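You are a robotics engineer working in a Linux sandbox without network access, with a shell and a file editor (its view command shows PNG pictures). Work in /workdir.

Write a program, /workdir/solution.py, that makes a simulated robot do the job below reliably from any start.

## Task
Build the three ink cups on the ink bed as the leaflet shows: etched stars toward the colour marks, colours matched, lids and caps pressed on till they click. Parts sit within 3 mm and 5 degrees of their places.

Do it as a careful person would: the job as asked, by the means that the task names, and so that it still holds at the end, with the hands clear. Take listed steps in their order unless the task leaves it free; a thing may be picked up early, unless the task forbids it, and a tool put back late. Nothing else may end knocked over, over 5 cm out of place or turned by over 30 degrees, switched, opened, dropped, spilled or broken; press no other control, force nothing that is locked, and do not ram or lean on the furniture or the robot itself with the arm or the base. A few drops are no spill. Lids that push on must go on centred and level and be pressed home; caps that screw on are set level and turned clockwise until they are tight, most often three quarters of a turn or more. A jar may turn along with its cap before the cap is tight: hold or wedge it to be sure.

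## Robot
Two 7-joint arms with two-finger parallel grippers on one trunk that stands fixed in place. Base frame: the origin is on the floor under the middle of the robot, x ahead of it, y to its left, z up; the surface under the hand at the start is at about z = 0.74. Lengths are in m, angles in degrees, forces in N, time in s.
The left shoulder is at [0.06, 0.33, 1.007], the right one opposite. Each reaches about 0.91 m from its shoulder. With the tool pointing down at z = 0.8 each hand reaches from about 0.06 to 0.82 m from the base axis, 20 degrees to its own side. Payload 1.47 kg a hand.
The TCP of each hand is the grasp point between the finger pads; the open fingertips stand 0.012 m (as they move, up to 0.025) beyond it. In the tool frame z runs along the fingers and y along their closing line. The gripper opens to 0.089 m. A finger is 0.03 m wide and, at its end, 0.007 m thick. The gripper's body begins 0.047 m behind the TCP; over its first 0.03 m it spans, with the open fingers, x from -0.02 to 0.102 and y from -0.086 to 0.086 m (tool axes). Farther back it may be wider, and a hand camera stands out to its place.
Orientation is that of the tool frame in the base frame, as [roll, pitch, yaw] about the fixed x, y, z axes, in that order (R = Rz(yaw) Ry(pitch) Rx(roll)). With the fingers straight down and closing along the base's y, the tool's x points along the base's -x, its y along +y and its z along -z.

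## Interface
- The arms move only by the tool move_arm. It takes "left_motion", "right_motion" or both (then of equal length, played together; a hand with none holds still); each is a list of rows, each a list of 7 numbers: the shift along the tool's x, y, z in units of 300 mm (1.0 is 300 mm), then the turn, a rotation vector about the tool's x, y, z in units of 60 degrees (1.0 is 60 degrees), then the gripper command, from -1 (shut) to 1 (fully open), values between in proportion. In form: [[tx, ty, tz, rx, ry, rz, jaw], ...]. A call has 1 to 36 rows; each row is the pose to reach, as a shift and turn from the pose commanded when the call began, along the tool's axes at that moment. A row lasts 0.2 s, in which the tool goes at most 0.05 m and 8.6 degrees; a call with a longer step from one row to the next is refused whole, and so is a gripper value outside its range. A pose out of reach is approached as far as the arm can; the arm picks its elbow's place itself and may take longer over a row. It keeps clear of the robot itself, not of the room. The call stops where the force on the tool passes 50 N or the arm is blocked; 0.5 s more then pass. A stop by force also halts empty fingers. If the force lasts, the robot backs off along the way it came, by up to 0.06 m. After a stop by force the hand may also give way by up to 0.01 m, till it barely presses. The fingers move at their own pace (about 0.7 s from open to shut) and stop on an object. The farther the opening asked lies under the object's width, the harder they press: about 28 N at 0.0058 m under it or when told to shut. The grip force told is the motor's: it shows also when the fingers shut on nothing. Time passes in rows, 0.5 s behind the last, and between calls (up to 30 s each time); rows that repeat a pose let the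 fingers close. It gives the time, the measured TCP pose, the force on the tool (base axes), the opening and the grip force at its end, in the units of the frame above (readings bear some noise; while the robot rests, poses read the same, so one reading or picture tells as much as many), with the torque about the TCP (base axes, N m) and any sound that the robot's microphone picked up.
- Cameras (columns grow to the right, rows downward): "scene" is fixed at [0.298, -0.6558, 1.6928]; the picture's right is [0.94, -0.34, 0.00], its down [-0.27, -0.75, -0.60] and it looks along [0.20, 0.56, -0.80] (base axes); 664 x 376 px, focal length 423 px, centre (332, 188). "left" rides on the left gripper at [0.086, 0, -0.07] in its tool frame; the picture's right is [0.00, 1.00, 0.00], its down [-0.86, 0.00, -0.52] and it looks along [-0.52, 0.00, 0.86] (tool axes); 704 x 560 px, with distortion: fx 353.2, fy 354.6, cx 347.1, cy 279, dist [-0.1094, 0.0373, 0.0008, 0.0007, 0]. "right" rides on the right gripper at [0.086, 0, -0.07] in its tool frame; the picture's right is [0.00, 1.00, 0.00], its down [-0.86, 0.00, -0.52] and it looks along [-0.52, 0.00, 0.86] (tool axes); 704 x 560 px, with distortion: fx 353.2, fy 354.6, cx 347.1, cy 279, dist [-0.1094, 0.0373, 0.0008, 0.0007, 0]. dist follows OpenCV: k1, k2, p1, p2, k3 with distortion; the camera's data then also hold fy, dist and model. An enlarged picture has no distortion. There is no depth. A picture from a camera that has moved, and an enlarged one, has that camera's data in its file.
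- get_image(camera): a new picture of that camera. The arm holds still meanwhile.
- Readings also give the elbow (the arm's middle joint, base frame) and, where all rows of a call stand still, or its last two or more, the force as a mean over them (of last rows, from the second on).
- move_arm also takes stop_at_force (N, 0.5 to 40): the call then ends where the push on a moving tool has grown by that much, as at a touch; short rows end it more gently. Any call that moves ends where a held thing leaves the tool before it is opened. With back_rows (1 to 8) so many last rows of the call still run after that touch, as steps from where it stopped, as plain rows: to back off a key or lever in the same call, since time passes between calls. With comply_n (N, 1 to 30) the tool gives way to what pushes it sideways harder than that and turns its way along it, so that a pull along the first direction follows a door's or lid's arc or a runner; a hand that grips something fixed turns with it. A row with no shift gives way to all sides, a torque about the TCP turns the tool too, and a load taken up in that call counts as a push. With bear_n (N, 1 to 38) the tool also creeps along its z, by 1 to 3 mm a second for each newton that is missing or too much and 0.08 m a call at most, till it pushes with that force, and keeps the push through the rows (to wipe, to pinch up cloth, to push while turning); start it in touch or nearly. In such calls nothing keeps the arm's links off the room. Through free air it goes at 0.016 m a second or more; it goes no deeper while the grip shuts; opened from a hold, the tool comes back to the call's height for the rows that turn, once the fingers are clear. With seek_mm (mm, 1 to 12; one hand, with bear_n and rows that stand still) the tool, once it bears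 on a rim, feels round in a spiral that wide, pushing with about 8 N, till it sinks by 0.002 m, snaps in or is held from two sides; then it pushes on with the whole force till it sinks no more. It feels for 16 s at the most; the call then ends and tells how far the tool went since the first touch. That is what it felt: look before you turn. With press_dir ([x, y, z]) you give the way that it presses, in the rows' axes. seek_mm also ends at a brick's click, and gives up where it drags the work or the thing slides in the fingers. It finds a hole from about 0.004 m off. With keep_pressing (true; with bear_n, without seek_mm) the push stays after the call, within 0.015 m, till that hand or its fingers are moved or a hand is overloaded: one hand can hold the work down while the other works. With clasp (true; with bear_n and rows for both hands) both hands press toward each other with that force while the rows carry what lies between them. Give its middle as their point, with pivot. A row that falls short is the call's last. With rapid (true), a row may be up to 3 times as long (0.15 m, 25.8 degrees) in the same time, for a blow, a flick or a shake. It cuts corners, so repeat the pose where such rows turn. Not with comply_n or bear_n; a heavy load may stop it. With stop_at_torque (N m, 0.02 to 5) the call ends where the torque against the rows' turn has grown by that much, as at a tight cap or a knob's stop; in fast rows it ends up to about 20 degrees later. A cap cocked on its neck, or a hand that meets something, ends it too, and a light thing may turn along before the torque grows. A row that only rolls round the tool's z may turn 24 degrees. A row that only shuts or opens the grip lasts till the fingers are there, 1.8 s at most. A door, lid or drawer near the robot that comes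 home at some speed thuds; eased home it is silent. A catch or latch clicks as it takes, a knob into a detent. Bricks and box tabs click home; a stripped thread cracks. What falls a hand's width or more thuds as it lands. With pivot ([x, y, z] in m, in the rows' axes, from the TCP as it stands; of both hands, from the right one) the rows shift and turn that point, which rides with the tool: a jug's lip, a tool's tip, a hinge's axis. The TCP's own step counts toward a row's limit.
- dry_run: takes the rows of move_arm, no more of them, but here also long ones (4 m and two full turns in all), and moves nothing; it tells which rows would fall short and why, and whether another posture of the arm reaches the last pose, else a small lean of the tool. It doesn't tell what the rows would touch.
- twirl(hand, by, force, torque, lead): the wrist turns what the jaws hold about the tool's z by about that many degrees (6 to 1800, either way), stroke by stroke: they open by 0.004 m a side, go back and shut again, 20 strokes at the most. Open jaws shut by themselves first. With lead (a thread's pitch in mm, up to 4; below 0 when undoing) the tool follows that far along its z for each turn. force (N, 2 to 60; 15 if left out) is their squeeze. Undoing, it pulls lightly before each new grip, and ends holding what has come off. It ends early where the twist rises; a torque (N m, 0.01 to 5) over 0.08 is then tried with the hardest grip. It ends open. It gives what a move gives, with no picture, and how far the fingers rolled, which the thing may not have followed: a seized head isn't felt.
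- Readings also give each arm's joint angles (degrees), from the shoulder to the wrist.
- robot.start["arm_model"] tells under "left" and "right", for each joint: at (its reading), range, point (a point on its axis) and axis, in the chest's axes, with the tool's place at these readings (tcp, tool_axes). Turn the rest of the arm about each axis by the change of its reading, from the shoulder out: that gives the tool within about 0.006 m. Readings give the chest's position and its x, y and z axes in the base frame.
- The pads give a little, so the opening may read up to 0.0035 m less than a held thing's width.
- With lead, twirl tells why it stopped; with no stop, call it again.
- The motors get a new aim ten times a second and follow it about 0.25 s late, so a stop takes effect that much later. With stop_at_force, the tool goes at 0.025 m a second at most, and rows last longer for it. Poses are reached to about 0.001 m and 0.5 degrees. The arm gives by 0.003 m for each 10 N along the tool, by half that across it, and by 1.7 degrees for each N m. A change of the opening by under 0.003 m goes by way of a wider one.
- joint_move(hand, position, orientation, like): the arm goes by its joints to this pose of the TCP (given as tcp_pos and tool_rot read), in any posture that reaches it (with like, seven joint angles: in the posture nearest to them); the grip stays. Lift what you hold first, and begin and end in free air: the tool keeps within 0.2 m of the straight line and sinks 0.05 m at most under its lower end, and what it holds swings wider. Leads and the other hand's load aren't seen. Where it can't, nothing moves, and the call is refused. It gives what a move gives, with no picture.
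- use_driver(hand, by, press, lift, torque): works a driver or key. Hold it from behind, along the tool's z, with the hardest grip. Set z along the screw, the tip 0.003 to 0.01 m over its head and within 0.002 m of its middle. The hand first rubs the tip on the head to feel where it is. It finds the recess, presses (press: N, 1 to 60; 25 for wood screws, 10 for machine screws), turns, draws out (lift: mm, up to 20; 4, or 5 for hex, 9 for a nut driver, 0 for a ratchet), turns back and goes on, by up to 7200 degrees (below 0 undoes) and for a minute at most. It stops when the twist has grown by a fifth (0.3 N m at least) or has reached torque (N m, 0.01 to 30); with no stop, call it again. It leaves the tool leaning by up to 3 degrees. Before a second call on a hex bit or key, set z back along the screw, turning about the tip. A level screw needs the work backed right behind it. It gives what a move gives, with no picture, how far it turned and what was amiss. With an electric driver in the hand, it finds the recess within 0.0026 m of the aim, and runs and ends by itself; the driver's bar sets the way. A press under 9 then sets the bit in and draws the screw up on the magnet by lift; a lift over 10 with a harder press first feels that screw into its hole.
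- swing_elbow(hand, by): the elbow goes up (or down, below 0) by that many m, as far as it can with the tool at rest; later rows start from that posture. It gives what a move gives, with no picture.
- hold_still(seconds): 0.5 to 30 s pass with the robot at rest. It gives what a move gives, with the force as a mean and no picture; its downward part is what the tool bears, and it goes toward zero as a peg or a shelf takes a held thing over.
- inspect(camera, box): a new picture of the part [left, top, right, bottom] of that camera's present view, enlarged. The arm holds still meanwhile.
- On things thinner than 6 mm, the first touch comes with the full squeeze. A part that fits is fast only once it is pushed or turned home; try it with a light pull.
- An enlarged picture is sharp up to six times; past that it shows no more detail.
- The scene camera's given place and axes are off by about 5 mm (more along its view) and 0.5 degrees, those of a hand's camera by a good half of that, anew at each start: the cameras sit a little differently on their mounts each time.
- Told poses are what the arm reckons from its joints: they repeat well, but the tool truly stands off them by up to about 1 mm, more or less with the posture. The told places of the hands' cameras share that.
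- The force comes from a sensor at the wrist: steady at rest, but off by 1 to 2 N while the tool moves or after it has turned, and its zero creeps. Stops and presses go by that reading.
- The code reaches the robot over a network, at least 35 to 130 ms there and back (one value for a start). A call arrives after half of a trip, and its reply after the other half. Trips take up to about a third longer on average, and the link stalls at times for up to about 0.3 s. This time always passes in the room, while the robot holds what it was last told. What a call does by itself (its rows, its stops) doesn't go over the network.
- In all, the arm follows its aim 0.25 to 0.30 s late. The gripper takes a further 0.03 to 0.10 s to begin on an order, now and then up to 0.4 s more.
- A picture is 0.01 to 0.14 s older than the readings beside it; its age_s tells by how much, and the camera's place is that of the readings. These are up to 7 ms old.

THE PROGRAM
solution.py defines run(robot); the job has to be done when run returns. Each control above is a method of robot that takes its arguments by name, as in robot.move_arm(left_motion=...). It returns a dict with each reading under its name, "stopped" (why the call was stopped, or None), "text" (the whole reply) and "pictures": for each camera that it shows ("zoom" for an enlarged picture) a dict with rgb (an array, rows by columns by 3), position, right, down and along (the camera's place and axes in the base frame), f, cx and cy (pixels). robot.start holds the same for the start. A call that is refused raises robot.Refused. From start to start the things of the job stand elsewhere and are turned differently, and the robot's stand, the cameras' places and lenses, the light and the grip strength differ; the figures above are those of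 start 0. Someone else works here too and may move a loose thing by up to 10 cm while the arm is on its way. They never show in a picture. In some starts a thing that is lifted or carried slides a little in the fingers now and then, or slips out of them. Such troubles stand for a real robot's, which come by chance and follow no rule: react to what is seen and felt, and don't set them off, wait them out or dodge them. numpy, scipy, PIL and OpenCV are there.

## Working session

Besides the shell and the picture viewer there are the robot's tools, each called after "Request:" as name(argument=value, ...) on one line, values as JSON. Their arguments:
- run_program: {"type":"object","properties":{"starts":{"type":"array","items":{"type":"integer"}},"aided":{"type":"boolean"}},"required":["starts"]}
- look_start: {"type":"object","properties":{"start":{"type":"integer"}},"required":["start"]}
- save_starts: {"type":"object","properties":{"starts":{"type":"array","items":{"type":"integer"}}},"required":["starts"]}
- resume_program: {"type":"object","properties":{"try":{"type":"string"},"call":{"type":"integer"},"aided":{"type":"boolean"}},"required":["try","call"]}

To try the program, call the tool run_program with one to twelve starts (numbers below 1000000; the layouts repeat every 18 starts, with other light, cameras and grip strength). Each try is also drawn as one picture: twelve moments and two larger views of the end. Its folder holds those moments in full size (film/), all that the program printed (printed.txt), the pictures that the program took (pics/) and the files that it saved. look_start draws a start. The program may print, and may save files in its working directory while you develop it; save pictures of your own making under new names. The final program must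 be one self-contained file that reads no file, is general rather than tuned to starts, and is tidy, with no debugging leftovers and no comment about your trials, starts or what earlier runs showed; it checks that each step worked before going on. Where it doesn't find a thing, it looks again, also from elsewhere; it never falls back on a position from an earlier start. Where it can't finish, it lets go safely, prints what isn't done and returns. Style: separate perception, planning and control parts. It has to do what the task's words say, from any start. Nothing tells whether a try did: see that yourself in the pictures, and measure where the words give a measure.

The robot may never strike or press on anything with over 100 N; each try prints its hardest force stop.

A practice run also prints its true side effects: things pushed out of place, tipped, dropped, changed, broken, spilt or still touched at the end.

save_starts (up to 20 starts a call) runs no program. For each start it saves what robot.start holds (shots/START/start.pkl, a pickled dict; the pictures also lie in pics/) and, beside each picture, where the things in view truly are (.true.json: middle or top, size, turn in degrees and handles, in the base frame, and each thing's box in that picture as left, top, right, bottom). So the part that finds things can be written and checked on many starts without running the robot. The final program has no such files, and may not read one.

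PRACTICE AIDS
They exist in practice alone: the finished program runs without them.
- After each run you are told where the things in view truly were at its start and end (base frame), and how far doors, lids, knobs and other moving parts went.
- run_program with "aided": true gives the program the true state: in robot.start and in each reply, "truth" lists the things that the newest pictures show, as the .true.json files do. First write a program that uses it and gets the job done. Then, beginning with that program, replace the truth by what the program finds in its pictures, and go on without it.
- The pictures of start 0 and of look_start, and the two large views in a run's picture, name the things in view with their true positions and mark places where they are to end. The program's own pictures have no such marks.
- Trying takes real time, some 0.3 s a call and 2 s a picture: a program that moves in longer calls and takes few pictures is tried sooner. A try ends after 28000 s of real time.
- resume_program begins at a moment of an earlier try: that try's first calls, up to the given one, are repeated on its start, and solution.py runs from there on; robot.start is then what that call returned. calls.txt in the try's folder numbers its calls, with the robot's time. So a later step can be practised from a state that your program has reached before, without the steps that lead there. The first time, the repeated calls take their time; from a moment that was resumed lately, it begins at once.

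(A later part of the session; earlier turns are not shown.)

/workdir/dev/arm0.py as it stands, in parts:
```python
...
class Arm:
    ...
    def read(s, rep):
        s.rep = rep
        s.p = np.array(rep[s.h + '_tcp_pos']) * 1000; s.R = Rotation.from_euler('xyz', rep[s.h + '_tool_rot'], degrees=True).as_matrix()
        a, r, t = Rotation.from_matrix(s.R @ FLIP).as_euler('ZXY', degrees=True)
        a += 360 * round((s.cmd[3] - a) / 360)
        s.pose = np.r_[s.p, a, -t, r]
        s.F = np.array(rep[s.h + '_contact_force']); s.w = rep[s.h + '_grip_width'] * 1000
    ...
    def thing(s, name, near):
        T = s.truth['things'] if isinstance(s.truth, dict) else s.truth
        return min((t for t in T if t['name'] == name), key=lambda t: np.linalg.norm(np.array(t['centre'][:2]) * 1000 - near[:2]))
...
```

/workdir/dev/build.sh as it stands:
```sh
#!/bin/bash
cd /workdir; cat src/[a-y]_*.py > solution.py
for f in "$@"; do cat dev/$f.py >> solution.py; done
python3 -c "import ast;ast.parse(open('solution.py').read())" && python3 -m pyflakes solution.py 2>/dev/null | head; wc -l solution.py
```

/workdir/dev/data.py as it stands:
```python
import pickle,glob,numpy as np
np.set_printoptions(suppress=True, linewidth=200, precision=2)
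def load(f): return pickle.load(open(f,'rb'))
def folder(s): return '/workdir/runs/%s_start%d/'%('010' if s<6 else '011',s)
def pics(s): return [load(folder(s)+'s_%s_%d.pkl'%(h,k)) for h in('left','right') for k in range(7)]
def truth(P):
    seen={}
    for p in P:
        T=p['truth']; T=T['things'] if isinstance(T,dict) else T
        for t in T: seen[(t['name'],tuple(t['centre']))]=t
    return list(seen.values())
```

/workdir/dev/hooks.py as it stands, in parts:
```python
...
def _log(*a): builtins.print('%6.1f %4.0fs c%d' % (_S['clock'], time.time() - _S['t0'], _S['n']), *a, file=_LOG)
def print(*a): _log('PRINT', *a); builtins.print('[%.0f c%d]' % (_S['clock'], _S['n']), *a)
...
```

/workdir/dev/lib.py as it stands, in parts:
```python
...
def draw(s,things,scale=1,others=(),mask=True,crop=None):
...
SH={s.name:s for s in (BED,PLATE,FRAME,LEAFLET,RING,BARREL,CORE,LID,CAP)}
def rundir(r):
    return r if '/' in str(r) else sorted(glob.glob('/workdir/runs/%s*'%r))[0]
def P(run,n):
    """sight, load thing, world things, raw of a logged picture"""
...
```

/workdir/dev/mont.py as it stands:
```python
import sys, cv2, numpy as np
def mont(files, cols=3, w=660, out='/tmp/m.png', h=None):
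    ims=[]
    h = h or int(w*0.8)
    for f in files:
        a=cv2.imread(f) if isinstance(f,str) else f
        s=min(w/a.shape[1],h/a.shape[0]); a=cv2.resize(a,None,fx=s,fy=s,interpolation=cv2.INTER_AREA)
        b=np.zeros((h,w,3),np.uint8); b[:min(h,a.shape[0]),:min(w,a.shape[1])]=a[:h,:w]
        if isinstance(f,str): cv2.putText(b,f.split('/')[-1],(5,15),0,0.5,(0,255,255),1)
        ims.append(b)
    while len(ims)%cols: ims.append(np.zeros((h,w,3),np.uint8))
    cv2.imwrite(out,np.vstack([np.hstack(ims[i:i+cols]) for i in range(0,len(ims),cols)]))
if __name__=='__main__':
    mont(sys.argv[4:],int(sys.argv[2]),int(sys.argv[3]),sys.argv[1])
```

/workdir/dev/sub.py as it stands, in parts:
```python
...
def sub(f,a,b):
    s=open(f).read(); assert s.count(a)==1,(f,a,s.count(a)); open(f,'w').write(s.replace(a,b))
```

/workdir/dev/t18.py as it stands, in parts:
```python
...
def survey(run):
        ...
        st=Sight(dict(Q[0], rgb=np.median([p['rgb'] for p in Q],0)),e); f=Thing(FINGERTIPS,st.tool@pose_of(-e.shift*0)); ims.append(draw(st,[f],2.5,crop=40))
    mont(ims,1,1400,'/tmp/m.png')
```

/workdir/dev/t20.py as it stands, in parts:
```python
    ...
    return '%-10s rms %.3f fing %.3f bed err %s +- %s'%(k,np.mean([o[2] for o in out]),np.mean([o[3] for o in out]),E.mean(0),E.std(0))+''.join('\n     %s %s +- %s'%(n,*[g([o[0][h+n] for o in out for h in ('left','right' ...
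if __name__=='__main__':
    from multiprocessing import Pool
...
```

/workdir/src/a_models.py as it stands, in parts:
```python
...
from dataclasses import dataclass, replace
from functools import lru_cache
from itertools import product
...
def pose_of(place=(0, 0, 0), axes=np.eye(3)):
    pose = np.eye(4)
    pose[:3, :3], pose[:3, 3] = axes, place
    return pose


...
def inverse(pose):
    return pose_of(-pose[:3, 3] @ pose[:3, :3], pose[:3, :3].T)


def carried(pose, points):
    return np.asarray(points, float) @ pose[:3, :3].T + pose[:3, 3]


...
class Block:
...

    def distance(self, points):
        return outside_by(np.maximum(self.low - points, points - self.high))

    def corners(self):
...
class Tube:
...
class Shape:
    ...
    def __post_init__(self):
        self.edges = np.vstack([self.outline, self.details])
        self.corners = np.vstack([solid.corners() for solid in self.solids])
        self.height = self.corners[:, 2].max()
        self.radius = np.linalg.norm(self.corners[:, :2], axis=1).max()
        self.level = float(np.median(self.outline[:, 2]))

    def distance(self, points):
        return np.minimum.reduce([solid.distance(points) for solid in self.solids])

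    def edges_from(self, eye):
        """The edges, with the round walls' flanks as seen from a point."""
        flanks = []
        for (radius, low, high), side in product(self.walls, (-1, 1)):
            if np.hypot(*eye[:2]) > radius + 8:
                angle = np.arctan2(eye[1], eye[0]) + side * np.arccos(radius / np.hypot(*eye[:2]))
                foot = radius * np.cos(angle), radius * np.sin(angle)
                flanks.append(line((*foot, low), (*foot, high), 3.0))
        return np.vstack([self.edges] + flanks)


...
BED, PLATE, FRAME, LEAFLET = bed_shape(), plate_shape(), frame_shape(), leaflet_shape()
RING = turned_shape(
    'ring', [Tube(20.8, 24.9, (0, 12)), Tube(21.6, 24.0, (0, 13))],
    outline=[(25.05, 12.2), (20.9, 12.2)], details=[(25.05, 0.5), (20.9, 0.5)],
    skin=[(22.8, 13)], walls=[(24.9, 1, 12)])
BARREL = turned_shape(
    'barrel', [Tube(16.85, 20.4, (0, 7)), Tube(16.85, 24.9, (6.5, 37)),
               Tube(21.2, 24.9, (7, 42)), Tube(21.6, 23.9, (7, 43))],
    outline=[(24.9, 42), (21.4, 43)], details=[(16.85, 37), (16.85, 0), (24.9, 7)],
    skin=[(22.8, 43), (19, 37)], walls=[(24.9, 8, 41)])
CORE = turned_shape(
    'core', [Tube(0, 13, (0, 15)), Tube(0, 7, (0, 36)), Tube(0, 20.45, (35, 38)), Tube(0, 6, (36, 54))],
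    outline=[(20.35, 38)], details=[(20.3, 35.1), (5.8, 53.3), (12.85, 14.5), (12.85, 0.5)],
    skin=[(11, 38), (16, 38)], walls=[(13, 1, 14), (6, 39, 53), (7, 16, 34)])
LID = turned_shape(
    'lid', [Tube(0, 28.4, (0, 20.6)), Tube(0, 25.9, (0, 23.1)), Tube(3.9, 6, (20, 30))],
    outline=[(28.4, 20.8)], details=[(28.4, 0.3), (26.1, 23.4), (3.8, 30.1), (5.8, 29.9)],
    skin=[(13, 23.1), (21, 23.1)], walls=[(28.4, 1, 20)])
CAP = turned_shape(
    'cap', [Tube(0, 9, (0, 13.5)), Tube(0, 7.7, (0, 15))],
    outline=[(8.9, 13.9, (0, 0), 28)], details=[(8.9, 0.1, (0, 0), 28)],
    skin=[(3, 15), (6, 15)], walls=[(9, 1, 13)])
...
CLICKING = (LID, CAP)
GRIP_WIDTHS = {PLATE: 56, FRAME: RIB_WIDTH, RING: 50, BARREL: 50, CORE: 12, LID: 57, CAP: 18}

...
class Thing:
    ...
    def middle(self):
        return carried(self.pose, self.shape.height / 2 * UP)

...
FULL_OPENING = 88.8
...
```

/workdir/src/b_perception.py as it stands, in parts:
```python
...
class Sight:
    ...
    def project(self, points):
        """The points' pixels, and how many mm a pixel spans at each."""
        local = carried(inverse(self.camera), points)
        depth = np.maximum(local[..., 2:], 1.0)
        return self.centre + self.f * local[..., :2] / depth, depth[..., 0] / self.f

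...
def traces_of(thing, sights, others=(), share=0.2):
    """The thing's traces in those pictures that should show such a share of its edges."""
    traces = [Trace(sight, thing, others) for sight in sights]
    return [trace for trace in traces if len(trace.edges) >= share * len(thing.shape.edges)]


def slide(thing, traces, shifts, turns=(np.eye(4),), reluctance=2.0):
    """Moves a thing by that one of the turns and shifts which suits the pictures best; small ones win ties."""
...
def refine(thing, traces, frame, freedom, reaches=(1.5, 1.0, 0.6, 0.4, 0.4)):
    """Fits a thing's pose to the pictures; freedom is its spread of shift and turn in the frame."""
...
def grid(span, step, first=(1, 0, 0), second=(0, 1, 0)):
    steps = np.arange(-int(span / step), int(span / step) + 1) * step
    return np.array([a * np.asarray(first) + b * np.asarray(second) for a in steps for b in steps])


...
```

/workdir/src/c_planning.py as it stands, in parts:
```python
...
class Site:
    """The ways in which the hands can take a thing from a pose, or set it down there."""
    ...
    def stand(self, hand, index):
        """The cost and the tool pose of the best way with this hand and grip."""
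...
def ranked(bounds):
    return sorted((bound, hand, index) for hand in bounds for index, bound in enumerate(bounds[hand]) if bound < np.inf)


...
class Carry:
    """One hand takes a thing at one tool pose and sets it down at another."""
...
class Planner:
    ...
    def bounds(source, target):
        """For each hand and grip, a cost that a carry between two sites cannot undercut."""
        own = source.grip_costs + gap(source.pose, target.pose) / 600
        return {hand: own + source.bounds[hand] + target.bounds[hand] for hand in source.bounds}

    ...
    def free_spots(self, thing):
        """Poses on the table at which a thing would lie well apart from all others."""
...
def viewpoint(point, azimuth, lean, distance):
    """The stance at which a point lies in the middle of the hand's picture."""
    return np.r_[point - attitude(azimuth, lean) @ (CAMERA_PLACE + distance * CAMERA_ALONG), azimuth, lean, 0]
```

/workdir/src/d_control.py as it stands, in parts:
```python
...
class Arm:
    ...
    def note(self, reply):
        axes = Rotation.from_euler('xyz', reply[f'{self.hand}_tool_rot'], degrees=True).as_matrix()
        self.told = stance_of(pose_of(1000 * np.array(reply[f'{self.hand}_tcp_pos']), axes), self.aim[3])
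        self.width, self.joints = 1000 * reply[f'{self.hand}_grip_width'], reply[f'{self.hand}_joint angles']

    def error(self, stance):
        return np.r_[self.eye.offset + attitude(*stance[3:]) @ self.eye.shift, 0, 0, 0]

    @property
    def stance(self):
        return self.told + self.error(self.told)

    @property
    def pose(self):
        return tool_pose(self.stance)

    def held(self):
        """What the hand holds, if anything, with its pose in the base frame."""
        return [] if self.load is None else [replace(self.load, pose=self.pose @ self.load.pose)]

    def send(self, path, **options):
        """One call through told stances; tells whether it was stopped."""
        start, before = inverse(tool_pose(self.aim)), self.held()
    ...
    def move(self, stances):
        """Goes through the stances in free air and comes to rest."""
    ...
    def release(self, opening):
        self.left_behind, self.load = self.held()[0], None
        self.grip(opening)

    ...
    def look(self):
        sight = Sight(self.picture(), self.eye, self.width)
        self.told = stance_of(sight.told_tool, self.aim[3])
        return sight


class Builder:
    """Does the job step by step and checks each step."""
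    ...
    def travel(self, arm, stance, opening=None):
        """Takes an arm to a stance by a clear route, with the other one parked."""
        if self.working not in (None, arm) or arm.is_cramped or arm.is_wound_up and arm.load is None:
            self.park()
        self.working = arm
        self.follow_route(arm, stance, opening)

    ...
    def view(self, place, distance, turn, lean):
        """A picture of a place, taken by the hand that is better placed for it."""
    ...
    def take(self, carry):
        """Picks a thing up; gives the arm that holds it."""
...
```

```bash
cd /workdir; cat > dev/st.py <<'E'
import re,sys,glob,collections,numpy as np
R=collections.defaultdict(list)
for r in [r for p in sys.argv[1:] for r in sorted(glob.glob('/workdir/runs/%s*'%p))]:
    L=open(r+'/log.txt').read().split('\n'); cur=None
    for l in L:
        if '  insert [' in l: put=np.array(re.search(r'\[([^]]*)\]',l).group(1).split(),float); cur=[]
        elif 'INSERTED' in l and cur is not None:
            m=re.search(r'INSERTED (\w+) (\w+)',l); R[m.group(1)].append((r.split('start')[1],m.group(2)[0],cur)); cur=None
        elif cur is not None and ('stop_at' in l or 'bear_n' in l):
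            p=np.array(re.search(r'\} \[([^]]*)\]',l).group(1).split(),float)-put
            k='s' if 'seek' in l else 'b' if 'bear_n' in l else 'f'
            if k=='f': cur=[]
            cur.append('%s%.1f'%(k,p[2])+('(%.1f)'%np.hypot(*p[:2]) if k!='f' else '')+('*' if 'snap' in l else ''))
for k,v in R.items():
    print(k,len(v),' | '.join((s+':F ' if ok=='F' else '')+' '.join(c) for s,ok,c in v))
E
python3 dev/st.py 022
```

```text
plate 39 f3.2 b3.0(0.7) s-0.6(1.5) | f3.7 b0.2(0.3) | f0.1 | f4.3 b3.9(0.9) s0.3(3.2) | 13:F f14.3 | 13:F f14.1 | 13:F f13.9 | 13:F f14.1 | 13:F f14.2 | 13:F f14.1 | 13:F f14.0 | 13:F f13.8 | 13:F f13.2 | 13:F f13.7 | 13:F f13.9 | f3.5 b3.5(0.5) s-0.6(2.7) | f4.0 b-0.1(0.7) | f4.8 b4.3(0.1) s0.3(0.4) | f4.7 b4.4(0.2) s-0.1(1.0) | f0.4 | f-0.1 | f-0.4 | f2.0 b-0.3(0.6) | f0.1 | f4.1 b4.0(0.2) s-1.3(3.9) | f3.7 b3.7(0.5) s-0.2(0.2) | f1.7 b1.5(0.6) | 9:F f6.5 b6.5(0.3) s6.5(10.7) s5.9(11.1) | 9:F f6.4 b6.2(0.9) s3.8(1.4) s2.6(1.6) | 9:F f6.5 b6.5(1.0) s4.3(1.0) s4.7(1.8) | 9:F f6.0 b4.9(0.4) s4.6(1.5) s4.2(1.7) | 9:F f7.1 b7.0(0.6) s1.9(1.5) s2.0(1.6) | 9:F f6.6 b6.7(0.6) s3.3(0.8) s3.2(2.2) | 9:F f7.9 | 9:F f4.2 b4.1(0.2) s4.3(1.2) s4.0(0.5) | 9:F f7.0 b6.9(0.2) s3.7(2.0) s3.3(1.7) | 9:F f6.7 b6.9(0.8) s5.2(0.6) s4.7(4.8) | 9:F f7.1 b6.9(0.9) s4.5(0.2) s3.5(1.1) | 9:F f7.9
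frame 5 f-1.0 | f13.3 b13.2(0.5) s6.1(2.9) s-0.6(1.6) | f0.0 | f4.9 b-0.4(1.2) | f0.3
ring 15 f3.8 b3.6(0.9) s0.0(1.3) | f0.6 | f3.9 b3.6(0.7) s0.5(1.9) | f3.8 b3.9(0.9) s-0.1(4.1) | f3.9 b3.8(0.8) s0.0(2.7) | f0.2 | f0.5 | f3.7 b3.7(0.9) s-0.2(1.5) | f0.2 | f2.2 b2.0(0.6) s-1.5(2.8) | f2.2 b2.1(0.1) s-0.1(1.5) | f-0.4 | f-0.3 | f-0.2 | f-0.1
barrel 14 f6.0 b6.2(0.8) s0.5(3.2) | f0.4 | f7.3 b7.3(0.9) s0.6(2.0) | f5.8 b5.8(0.7) s0.1(1.3) | f0.2 | f0.4 | f5.8 b5.7(0.4) s0.3(1.1) | f7.3 b7.2(0.9) s2.0(2.4) b2.0(2.1) | f4.8 b4.7(0.8) s-1.3(3.0) | f0.3 | f0.3 | f5.4 b-0.2(0.5) | f5.6 b5.3(0.6) s-0.3(2.7) | f0.6
core 12 f0.6 | f5.9 b5.1(1.0) s-0.1(0.3) | f5.1 b4.7(0.5) s-0.7(0.5) | f7.5 b7.0(1.0) s0.8(2.3) | f6.2 b6.1(0.6) s0.1(1.5) | f6.1 b5.7(1.0) s-0.1(2.0) | f-1.1 | f-0.4 | f5.1 b-1.0(0.5) | f-0.3 | f0.1 | f0.2
lid 12 f5.8 b5.7(0.1) s0.0(1.4)* | f6.0 b5.8(0.7) s0.1(3.3)* | f6.1 b5.9(0.5) s0.1(3.8)* | f6.0 b6.0(0.6) s0.5(3.8)* | f6.5 b6.3(1.0) s0.3(2.2)* | f6.3 b6.2(0.7) s0.4(4.1)* | f5.4 b5.3(0.9) s-0.2(3.8)* | f5.6 b5.6(0.3) s-0.2(1.9)* | f5.5 b5.4(0.8) s-0.7(2.0)* | f5.7 b1.3(0.7) s0.3(0.5)* | f6.3 b5.9(0.9) s0.6(1.2)* | f0.4*
cap 12 f-1.0* | f6.2 b6.0(0.6) s5.4(0.9) s0.5(4.1) b0.1(5.0)* | f5.7 b5.6(1.0) s-0.2(0.5) s-1.0(0.6)* | f6.1 b5.9(0.8) s0.1(1.9)* | f6.9 b0.9(0.8)* | f6.5 b6.4(0.5) s0.1(2.2)* | f-1.3* | f-0.6* | f-1.0* | f-1.0* | f5.7 b-0.2(1.6)* | f-0.2*
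```

```bash
cd /workdir; cat > dev/e3.py <<'E'

# ---- experiment: undersides and tumbles ----
def _exp(b):
    rng = np.random.default_rng(int(abs(b.arms['left'].told[0] * 977)))
    b.survey(); w = b.world
    for rnd in range(2):
      for shape in (LID, CAP, BARREL, RING, CORE, PLATE):
        try:
            best = None
            for t in [t for t in w.things if t.shape is shape and not t.lost]:
                s = Site(b.planner, t, t.pose, taking=True)
                for c, hand, i in ranked({h: s.grip_costs + s.bounds[h] for h in s.bounds})[:4]:
                    cost, pose = s.stand(hand, i); cost += s.grip_costs[i]
                    if pose is not None and (best is None or cost < best.cost): best = Carry(cost, t, hand, s.grips[i], pose, pose)
            if best is None: continue
            arm = b.take(best); side = 1 if arm.hand == 'left' else -1; other = b.arms['right' if side > 0 else 'left']
            b.travel(arm, np.array([520, side * 120, 980, -side * 90, 20, 0.]))
            if rnd == 0:
                arm.move([np.array([520, side * 90, 1000, -side * 90, 100, 0.])])
                other.opening = FULL_OPENING
                other.move([viewpoint(np.array([520, side * 70, 1000.]), side * 90, 85, 190)])
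                _log('SHOW', shape.name, arm.held()[0].pose.tolist()); other.look()
                other.move([other.reach.parking])
            spots = [p for p in b.planner.free_spots(replace(best.thing, shape=LID)) if -100 < side * p[1, 3] < 250 and 400 < p[0, 3] < 640]
            p = spots[rng.integers(len(spots))][:3, 3]
            arm.move([np.array([p[0], p[1], 1000, -side * 90, 100, 0.])])
            arm.move([np.array([p[0], p[1], 900, -side * 90, rng.uniform(85, 125), 0.])])
            arm.release(FULL_OPENING)
            arm.move([np.array([p[0], p[1], 1000, -side * 90, 90, 0.]), np.array([p[0], p[1], 1000, -side * 45, 20, 0.])])
            _log('DROPPED', shape.name, best.thing.colour, p)
            for turn in (0, 80, -80): b.view(p, 250, turn, 10)
        except Trouble as e:
            _log('TROUBLE', e)
            if b.working and b.working.load: b.working.release(FULL_OPENING)
Builder.build = _exp
E
dev/build.sh hooks e3
```

```text
1912 solution.py
```

Request:
run_program(starts=[0,4,6,8], aided=true)

```text
start 0: the program ran to its end; ended at 553 s after 247 calls; force stops 1, the hardest at 50 N; side effects: none; picture: runs/023_start0/film.png
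truly, at the start (base frame, m): etched plate middle [0.513, 0.462, 0.745], turned 113.0 degrees; etched plate middle [0.483, 0.337, 0.745], turned 61.0 degrees; etched plate middle [0.438, 0.101, 0.745], turned -124.0 degrees; cup frame middle [0.797, -0.166, 0.75], turned 90.0 degrees; doctor ring middle [0.83, 0.184, 0.746], turned -160.0 degrees; doctor ring middle [0.918, 0.402, 0.746], turned 39.0 degrees; doctor ring middle [0.774, 0.279, 0.746], turned 115.0 degrees; cup barrel middle [0.766, 0.07, 0.761], turned -151.0 degrees; cup barrel middle [0.559, 0.205, 0.761], turned 109.0 degrees; cup barrel middle [0.629, 0.288, 0.761], turned 113.0 degrees; magnet core middle [0.429, -0.125, 0.767], turned 79.0 degrees; magnet core middle [0.554, 0.058, 0.767], turned -145.0 degrees; magnet core middle [0.368, -0.271, 0.767], turned -131.0 degrees; cup lid middle [0.491, -0.249, 0.755], turned -110.0 degrees; cup lid middle [0.703, -0.474, 0.755], turned -33.0 degrees; cup lid middle [0.595, -0.387, 0.755], turned 125.0 degrees
truly, at the end (base frame, m): etched plate middle [0.542, 0.248, 0.745], turned 36.0 degrees; etched plate middle [0.483, 0.338, 0.745], turned 61.0 degrees; etched plate middle [0.42, 0.307, 0.751], turned -143.0 degrees; cup frame middle [0.797, -0.166, 0.75], turned 90.0 degrees; doctor ring middle [0.489, 0.037, 0.746], turned -141.0 degrees; doctor ring middle [0.918, 0.402, 0.746], turned 39.0 degrees; doctor ring middle [0.436, 0.031, 0.746], turned -33.0 degrees; cup barrel middle [0.766, 0.07, 0.761], turned -151.0 degrees; cup barrel middle [0.711, 0.251, 0.765], turned 8.0 degrees; magnet core middle [0.499, 0.386, 0.758], turned -84.0 degrees; magnet core middle [0.47, 0.114, 0.767], turned -143.0 degrees; magnet core middle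 [0.368, -0.271, 0.767], turned -131.0 degrees; cup lid middle [0.511, -0.341, 0.755], turned -50.0 degrees; cup lid middle [0.523, -0.249, 0.755], turned -76.0 degrees; cup lid middle [0.595, -0.387, 0.755], turned 125.0 degrees; filler cap middle [0.622, -0.233, 0.749], turned 52.0 degrees
[553 c247] Not done: the plate of the left cup, the plate of the middle cup, the plate of the right cup, the frame, the ring of the left cup, the ring of the middle cup, the ring of the right cup, the barrel of the left cup, the barrel of the middle cup, the barrel of the right cup, the core of the left cup, the core of the middle cup, the core of the right cup, the lid of the left cup, the lid of the middle cup, the lid of the right cup, the cap of the left cup, the cap of the middle cup, the cap of the right cup.

start 4: the program ran to its end; ended at 479 s after 214 calls; force stops 1, the hardest at 50 N; side effects: none; picture: runs/023_start4/film.png
truly, at the start (base frame, m): etched plate middle [0.604, 0.379, 0.745], turned -84.0 degrees; etched plate middle [0.369, 0.308, 0.745], turned -79.0 degrees; etched plate middle [0.386, 0.15, 0.745], turned -66.0 degrees; cup frame middle [0.785, -0.166, 0.75], turned -86.0 degrees; doctor ring middle [0.594, 0.124, 0.746], turned 6.0 degrees; doctor ring middle [0.608, 0.261, 0.746], turned -150.0 degrees; doctor ring middle [0.842, 0.286, 0.746], turned -180.0 degrees; cup barrel middle [0.522, -0.053, 0.761], turned 174.0 degrees; cup barrel middle [0.829, 0.424, 0.761], turned 156.0 degrees; cup barrel middle [0.861, 0.155, 0.761], turned -149.0 degrees; magnet core middle [0.559, -0.227, 0.767], turned -8.0 degrees; magnet core middle [0.456, -0.342, 0.767], turned -10.0 degrees; magnet core middle [0.429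, -0.557, 0.767], turned -112.0 degrees; cup lid middle [0.551, -0.393, 0.755], turned -86.0 degrees; cup lid middle [0.478, -0.138, 0.755], turned -91.0 degrees; cup lid middle [0.727, -0.471, 0.755], turned 166.0 degrees
truly, at the end (base frame, m): etched plate middle [0.618, 0.216, 0.752], turned -85.0 degrees; etched plate middle [0.369, 0.308, 0.745], turned -79.0 degrees; etched plate middle [0.386, 0.15, 0.745], turned -66.0 degrees; cup frame middle [0.785, -0.166, 0.75], turned -86.0 degrees; doctor ring middle [0.524, 0.098, 0.765], turned 50.0 degrees; doctor ring middle [0.608, 0.262, 0.746], turned -149.0 degrees; doctor ring middle [0.842, 0.286, 0.746], turned -180.0 degrees; cup barrel middle [0.542, 0.069, 0.765], turned 8.0 degrees; cup barrel middle [0.602, 0.095, 0.761], turned 55.0 degrees; cup barrel middle [0.861, 0.155, 0.761], turned -149.0 degrees; magnet core middle [0.559, -0.227, 0.767], turned -8.0 degrees; magnet core middle [0.444, -0.104, 0.758], turned 29.0 degrees; magnet core middle [0.472, -0.556, 0.758], turned -96.0 degrees; cup lid middle [0.551, -0.393, 0.755], turned -86.0 degrees; cup lid middle [0.447, 0.128, 0.756], turned 109.0 degrees; cup lid middle [0.384, -0.079, 0.755], turned -143.0 degrees
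[479 c214] Not done: the plate of the left cup, the plate of the middle cup, the plate of the right cup, the frame, the ring of the left cup, the ring of the middle cup, the ring of the right cup, the barrel of the left cup, the barrel of the middle cup, the barrel of the right cup, the core of the left cup, the core of the middle cup, the core of the right cup, the lid of the left cup, the lid of the middle cup, the lid of the right cup, the cap of the left cup, the cap of the middle cup, the cap of the right cup.

start 6: the program ran to its end; ended at 539 s after 234 calls; force stops 0; side effects: ib ring on the floor; ib cup on the floor; ib lid on the floor; ib cup was dropped, not set down; ib magnet was dropped, not set down; ib plate was dropped, not set down; picture: runs/023_start6/film.png
truly, at the start (base frame, m): etched plate middle [0.39, 0.419, 0.745], turned -6.0 degrees; etched plate middle [0.58, 0.305, 0.745], turned 85.0 degrees; etched plate middle [0.461, 0.15, 0.745], turned -153.0 degrees; cup frame middle [0.771, 0.019, 0.75], turned -91.0 degrees; doctor ring middle [0.428, 0.308, 0.746], turned -175.0 degrees; doctor ring middle [0.678, 0.345, 0.746], turned 94.0 degrees; doctor ring middle [0.745, 0.484, 0.746], turned 51.0 degrees; cup barrel middle [0.839, 0.405, 0.761], turned -161.0 degrees; cup barrel middle [0.714, 0.231, 0.761], turned -127.0 degrees; cup barrel middle [0.753, 0.343, 0.761], turned 17.0 degrees; magnet core middle [0.452, 0.007, 0.767], turned 45.0 degrees; magnet core middle [0.516, -0.186, 0.767], turned 1.0 degrees; magnet core middle [0.736, -0.254, 0.767], turned -170.0 degrees; cup lid middle [0.601, -0.49, 0.755], turned 163.0 degrees; cup lid middle [0.84, -0.288, 0.755], turned -86.0 degrees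; cup lid middle [0.642, -0.374, 0.755], turned 74.0 degrees
truly, at the end (base frame, m): etched plate middle [0.39, 0.419, 0.745], turned -6.0 degrees; etched plate middle [0.498, 0.247, 0.745], turned -87.0 degrees; etched plate middle [0.464, -0.025, 0.745], turned -153.0 degrees; cup frame middle [0.771, 0.019, 0.75], turned -91.0 degrees; doctor ring middle [0.428, 0.308, 0.746], turned -175.0 degrees; doctor ring middle [0.745, 0.484, 0.746], turned 51.0 degrees; cup barrel middle [0.839, 0.405, 0.761], turned -161.0 degrees; cup barrel middle [0.301, 0.383, 0.765], turned -73.0 degrees; magnet core middle [0.477, 0.071, 0.758], turned -15.0 degrees; magnet core middle [0.52, -0.217, 0.758], turned 150.0 degrees; magnet core middle [0.736, -0.254, 0.767], turned -170.0 degrees; cup lid middle [0.441, -0.202, 0.755], turned 81.0 degrees; cup lid middle [0.84, -0.288, 0.755], turned -86.0 degrees; filler cap middle [0.439, -0.215, 0.757], turned 176.0 degrees; filler cap middle [0.45, -0.202, 0.758], turned 56.0 degrees; filler cap middle [0.561, 0.082, 0.747], turned -71.0 degrees
[539 c234] Not done: the plate of the left cup, the plate of the middle cup, the plate of the right cup, the frame, the ring of the left cup, the ring of the middle cup, the ring of the right cup, the barrel of the left cup, the barrel of the middle cup, the barrel of the right cup, the core of the left cup, the core of the middle cup, the core of the right cup, the lid of the left cup, the lid of the middle cup, the lid of the right cup, the cap of the left cup, the cap of the middle cup, the cap of the right cup.

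start 8: the program ran to its end; ended at 501 s after 222 calls; force stops 0; side effects: ib plate was dropped, not set down; ib cup was dropped, not set down; ib cup was dropped, not set down; ib magnet was dropped, not set down; ib magnet was dropped, not set down; pressed on ink cup bench with the arm or base; picture: runs/023_start8/film.png
truly, at the start (base frame, m): etched plate middle [0.656, 0.4, 0.745], turned -76.0 degrees; etched plate middle [0.561, 0.24, 0.745], turned 75.0 degrees; etched plate middle [0.491, 0.15, 0.745], turned -95.0 degrees; cup frame middle [0.783, -0.183, 0.75], turned -83.0 degrees; doctor ring middle [0.38, 0.111, 0.746], turned 173.0 degrees; doctor ring middle [0.489, 0.03, 0.746], turned 164.0 degrees; doctor ring middle [0.45, 0.427, 0.746], turned 112.0 degrees; cup barrel middle [0.443, 0.338, 0.761], turned -38.0 degrees; cup barrel middle [0.793, 0.327, 0.761], turned 25.0 degrees; cup barrel middle [0.79, 0.221, 0.761], turned 172.0 degrees; magnet core middle [0.366, -0.387, 0.767], turned -14.0 degrees; magnet core middle [0.551, -0.056, 0.767], turned -51.0 degrees; magnet core middle [0.539, -0.482, 0.767], turned 47.0 degrees; cup lid middle [0.659, -0.445, 0.755], turned 136.0 degrees; cup lid middle [0.562, -0.363, 0.755], turned 112.0 degrees; cup lid middle [0.399, -0.251, 0.755], turned 112.0 degrees
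truly, at the end (base frame, m): 
[500 c222] A hand was not parked: the hand fell short of its goal.
[500 c222] Not done: the plate of the left cup, the plate of the middle cup, the plate of the right cup, the frame, the ring of the left cup, the ring of the middle cup, the ring of the right cup, the barrel of the left cup, the barrel of the middle cup, the barrel of the right cup, the core of the left cup, the core of the middle cup, the core of the right cup, the lid of the left cup, the lid of the middle cup, the lid of the right cup, the cap of the left cup, the cap of the middle cup, the cap of the right cup.
```

```bash
cd /workdir/dev; cat > t21.py <<'E'
from lib import *
import re
def shows(run):
    L=open(rundir(run)+'/log.txt').read().split('\n'); out=[]
    for i,l in enumerate(L):
        if 'SHOW' in l:
            name=l.split('SHOW ')[1].split()[0]; pose=np.array(eval(l[l.index('[['):])); n=int(L[i+1].split()[-1]); out.append((name,pose,n))
    return out
if __name__=='__main__':
  ims=[]
  for run in sys.argv[1:]:
    for name,pose,n in shows(run):
        s,_,_,d=P(run,n); t=Thing(SH[name],pose); u=s.project(t.middle[None])[0][0].astype(int); R=int(max(t.shape.radius,20)*1.35/s.project(t.middle[None])[1][0])
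        im=s.image[max(u[1]-R,0):u[1]+R,max(u[0]-R,0):u[0]+R]; im=(255*(np.clip(im/np.percentile(im,99.5),0,1))**0.7).astype(np.uint8)[:,:,::-1]
        ims.append(cv2.resize(im,(420,420),interpolation=cv2.INTER_CUBIC))
  mont(ims,3,420,'/tmp/m.png')
E
python3 t21.py 023_start0 023_start6
```

```text
(no output)
```

View /tmp/m.png

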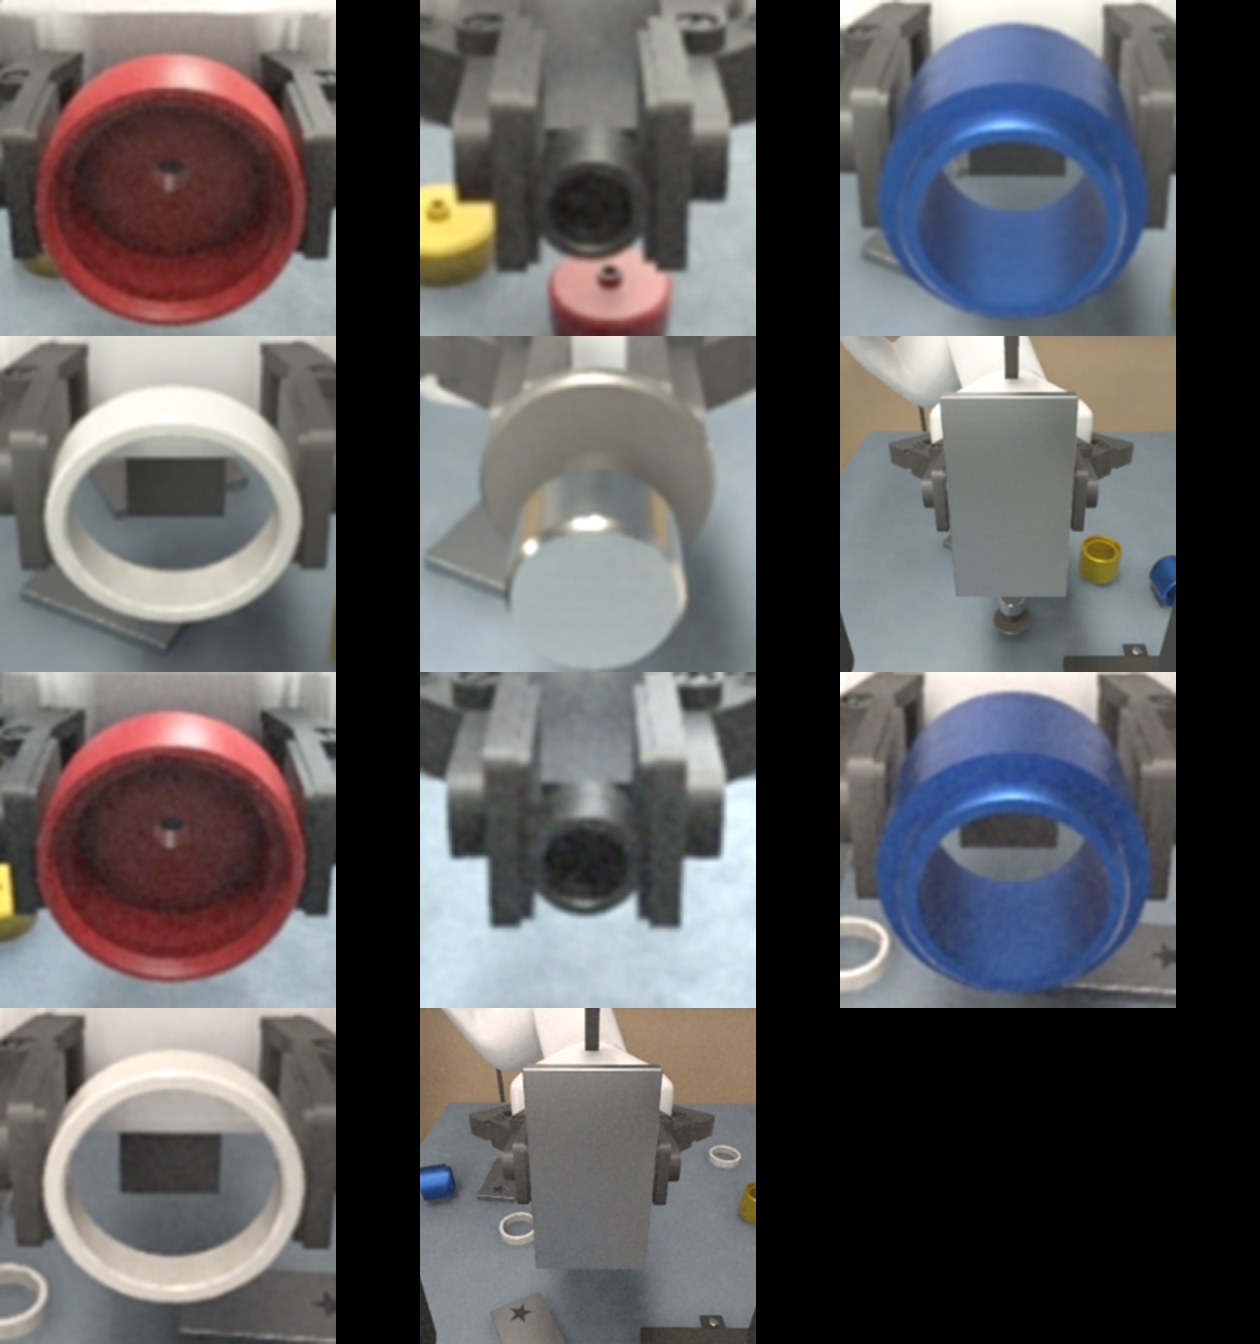

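```bash
cd /workdir/dev; cp -r ../src /tmp/src_022; cat sub.py; python3 - <<'E'
from sub import *
sub(A, '''        self.level = float(np.median(self.outline[:, 2]))
''','''        self.level = float(np.median(self.outline[:, 2]))

    @cached_property
    def surface(self):
        """Points all over the outside."""
        ticks = [np.linspace(low, high, int((high - low) / 5) + 2)
                 for low, high in zip(self.corners.min(0), self.corners.max(0))]
        points = np.array(list(product(*ticks)))
        return np.vstack([self.corners, self.edges[:, :3], points[np.abs(self.distance(points) + 0.9) < 1]])

    def resting(self, axes):
        """The pose in which it has these axes and touches the plane z = 0, with its middle over the origin."""
        middle = self.height / 2 * axes[:, 2]
        return pose_of((-middle[0], -middle[1], -(self.corners @ axes[2]).min()), axes)
''')
sub(A,'from functools import lru_cache','from functools import cached_property, lru_cache')
sub(A,"details=[(16.85, 37), (16.85, 0), (24.9, 7)],\n    skin=[(22.8, 43), (19, 37)]","details=[(16.85, 37), (16.85, 0), (20.3, 0.4), (24.9, 7)],\n    skin=[(22.8, 43), (19, 37)]")
sub(A,"""    'lid', [Tube(0, 28.4, (0, 20.6)), Tube(0, 25.9, (0, 23.1)), Tube(3.9, 6, (20, 30))],
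    outline=[(28.4, 20.8)], details=[(28.4, 0.3), (26.1, 23.4), (3.8, 30.1), (5.8, 29.9)],""",
"""    'lid', [Tube(25.3, 28.4, (0, 20.6)), Tube(0, 25.9, (19.5, 23.1)), Tube(3.9, 6, (20, 30))],
    outline=[(28.4, 20.8)], details=[(28.4, 0.3), (25.3, 0.1), (26.1, 23.4), (3.8, 30.1), (5.8, 29.9)],""")
sub(A,"details=[(8.9, 0.1, (0, 0), 28)],","details=[(8.9, 0.1, (0, 0), 28), (6.6, 0, (0, 0), 20)],")
sub(A,'''GRIP_WIDTHS = {''','''REST_TILTS = {PLATE: (0, 180), FRAME: (0,), RING: (0, 90), BARREL: (0, 90, 180),
              CORE: (0, 78), LID: (0, 90, 161, 180), CAP: (0, 90, 180)}
GRIP_WIDTHS = {''')
sub(A,'''    def distance(self, points):
        return self.shape.distance(carried(inverse(self.pose), points))
''','''    @property
    def corners(self):
        return carried(self.pose, self.shape.corners)

    def distance(self, points):
        return self.shape.distance(carried(inverse(self.pose), points))
''')
E
cat > t22.py <<'E'
from t21 import *
ims=[]
for run in sys.argv[1:]:
    for name,pose,n in shows(run):
        s,_,_,d=P(run,n); t=Thing(SH[name],pose); tr=traces_of(t,[s]); slide(t,tr,np.vstack([grid(6,1,(1,0,0),(0,0,1))+(0,y,0) for y in range(-4,5)])); tr=traces_of(t,[s]); refine(t,tr,t.pose,(3,3,3,3,3,.001))
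        if name!='plate': im=draw(s,[t],3.5,mask=False,crop=20); ims.append(cv2.resize(im,(400,400)))
mont(ims,5,400,'/tmp/m.png')
E
python3 t22.py 023_start0 023_start4
```

```text
A='/workdir/src/a_models.py'; B='/workdir/src/b_perception.py'; C='/workdir/src/c_planning.py'; D='/workdir/src/d_control.py'; H='/workdir/dev/hooks.py'
def sub(f,a,b):
    s=open(f).read(); assert s.count(a)==1,(f,a,s.count(a)); open(f,'w').write(s.replace(a,b))
```

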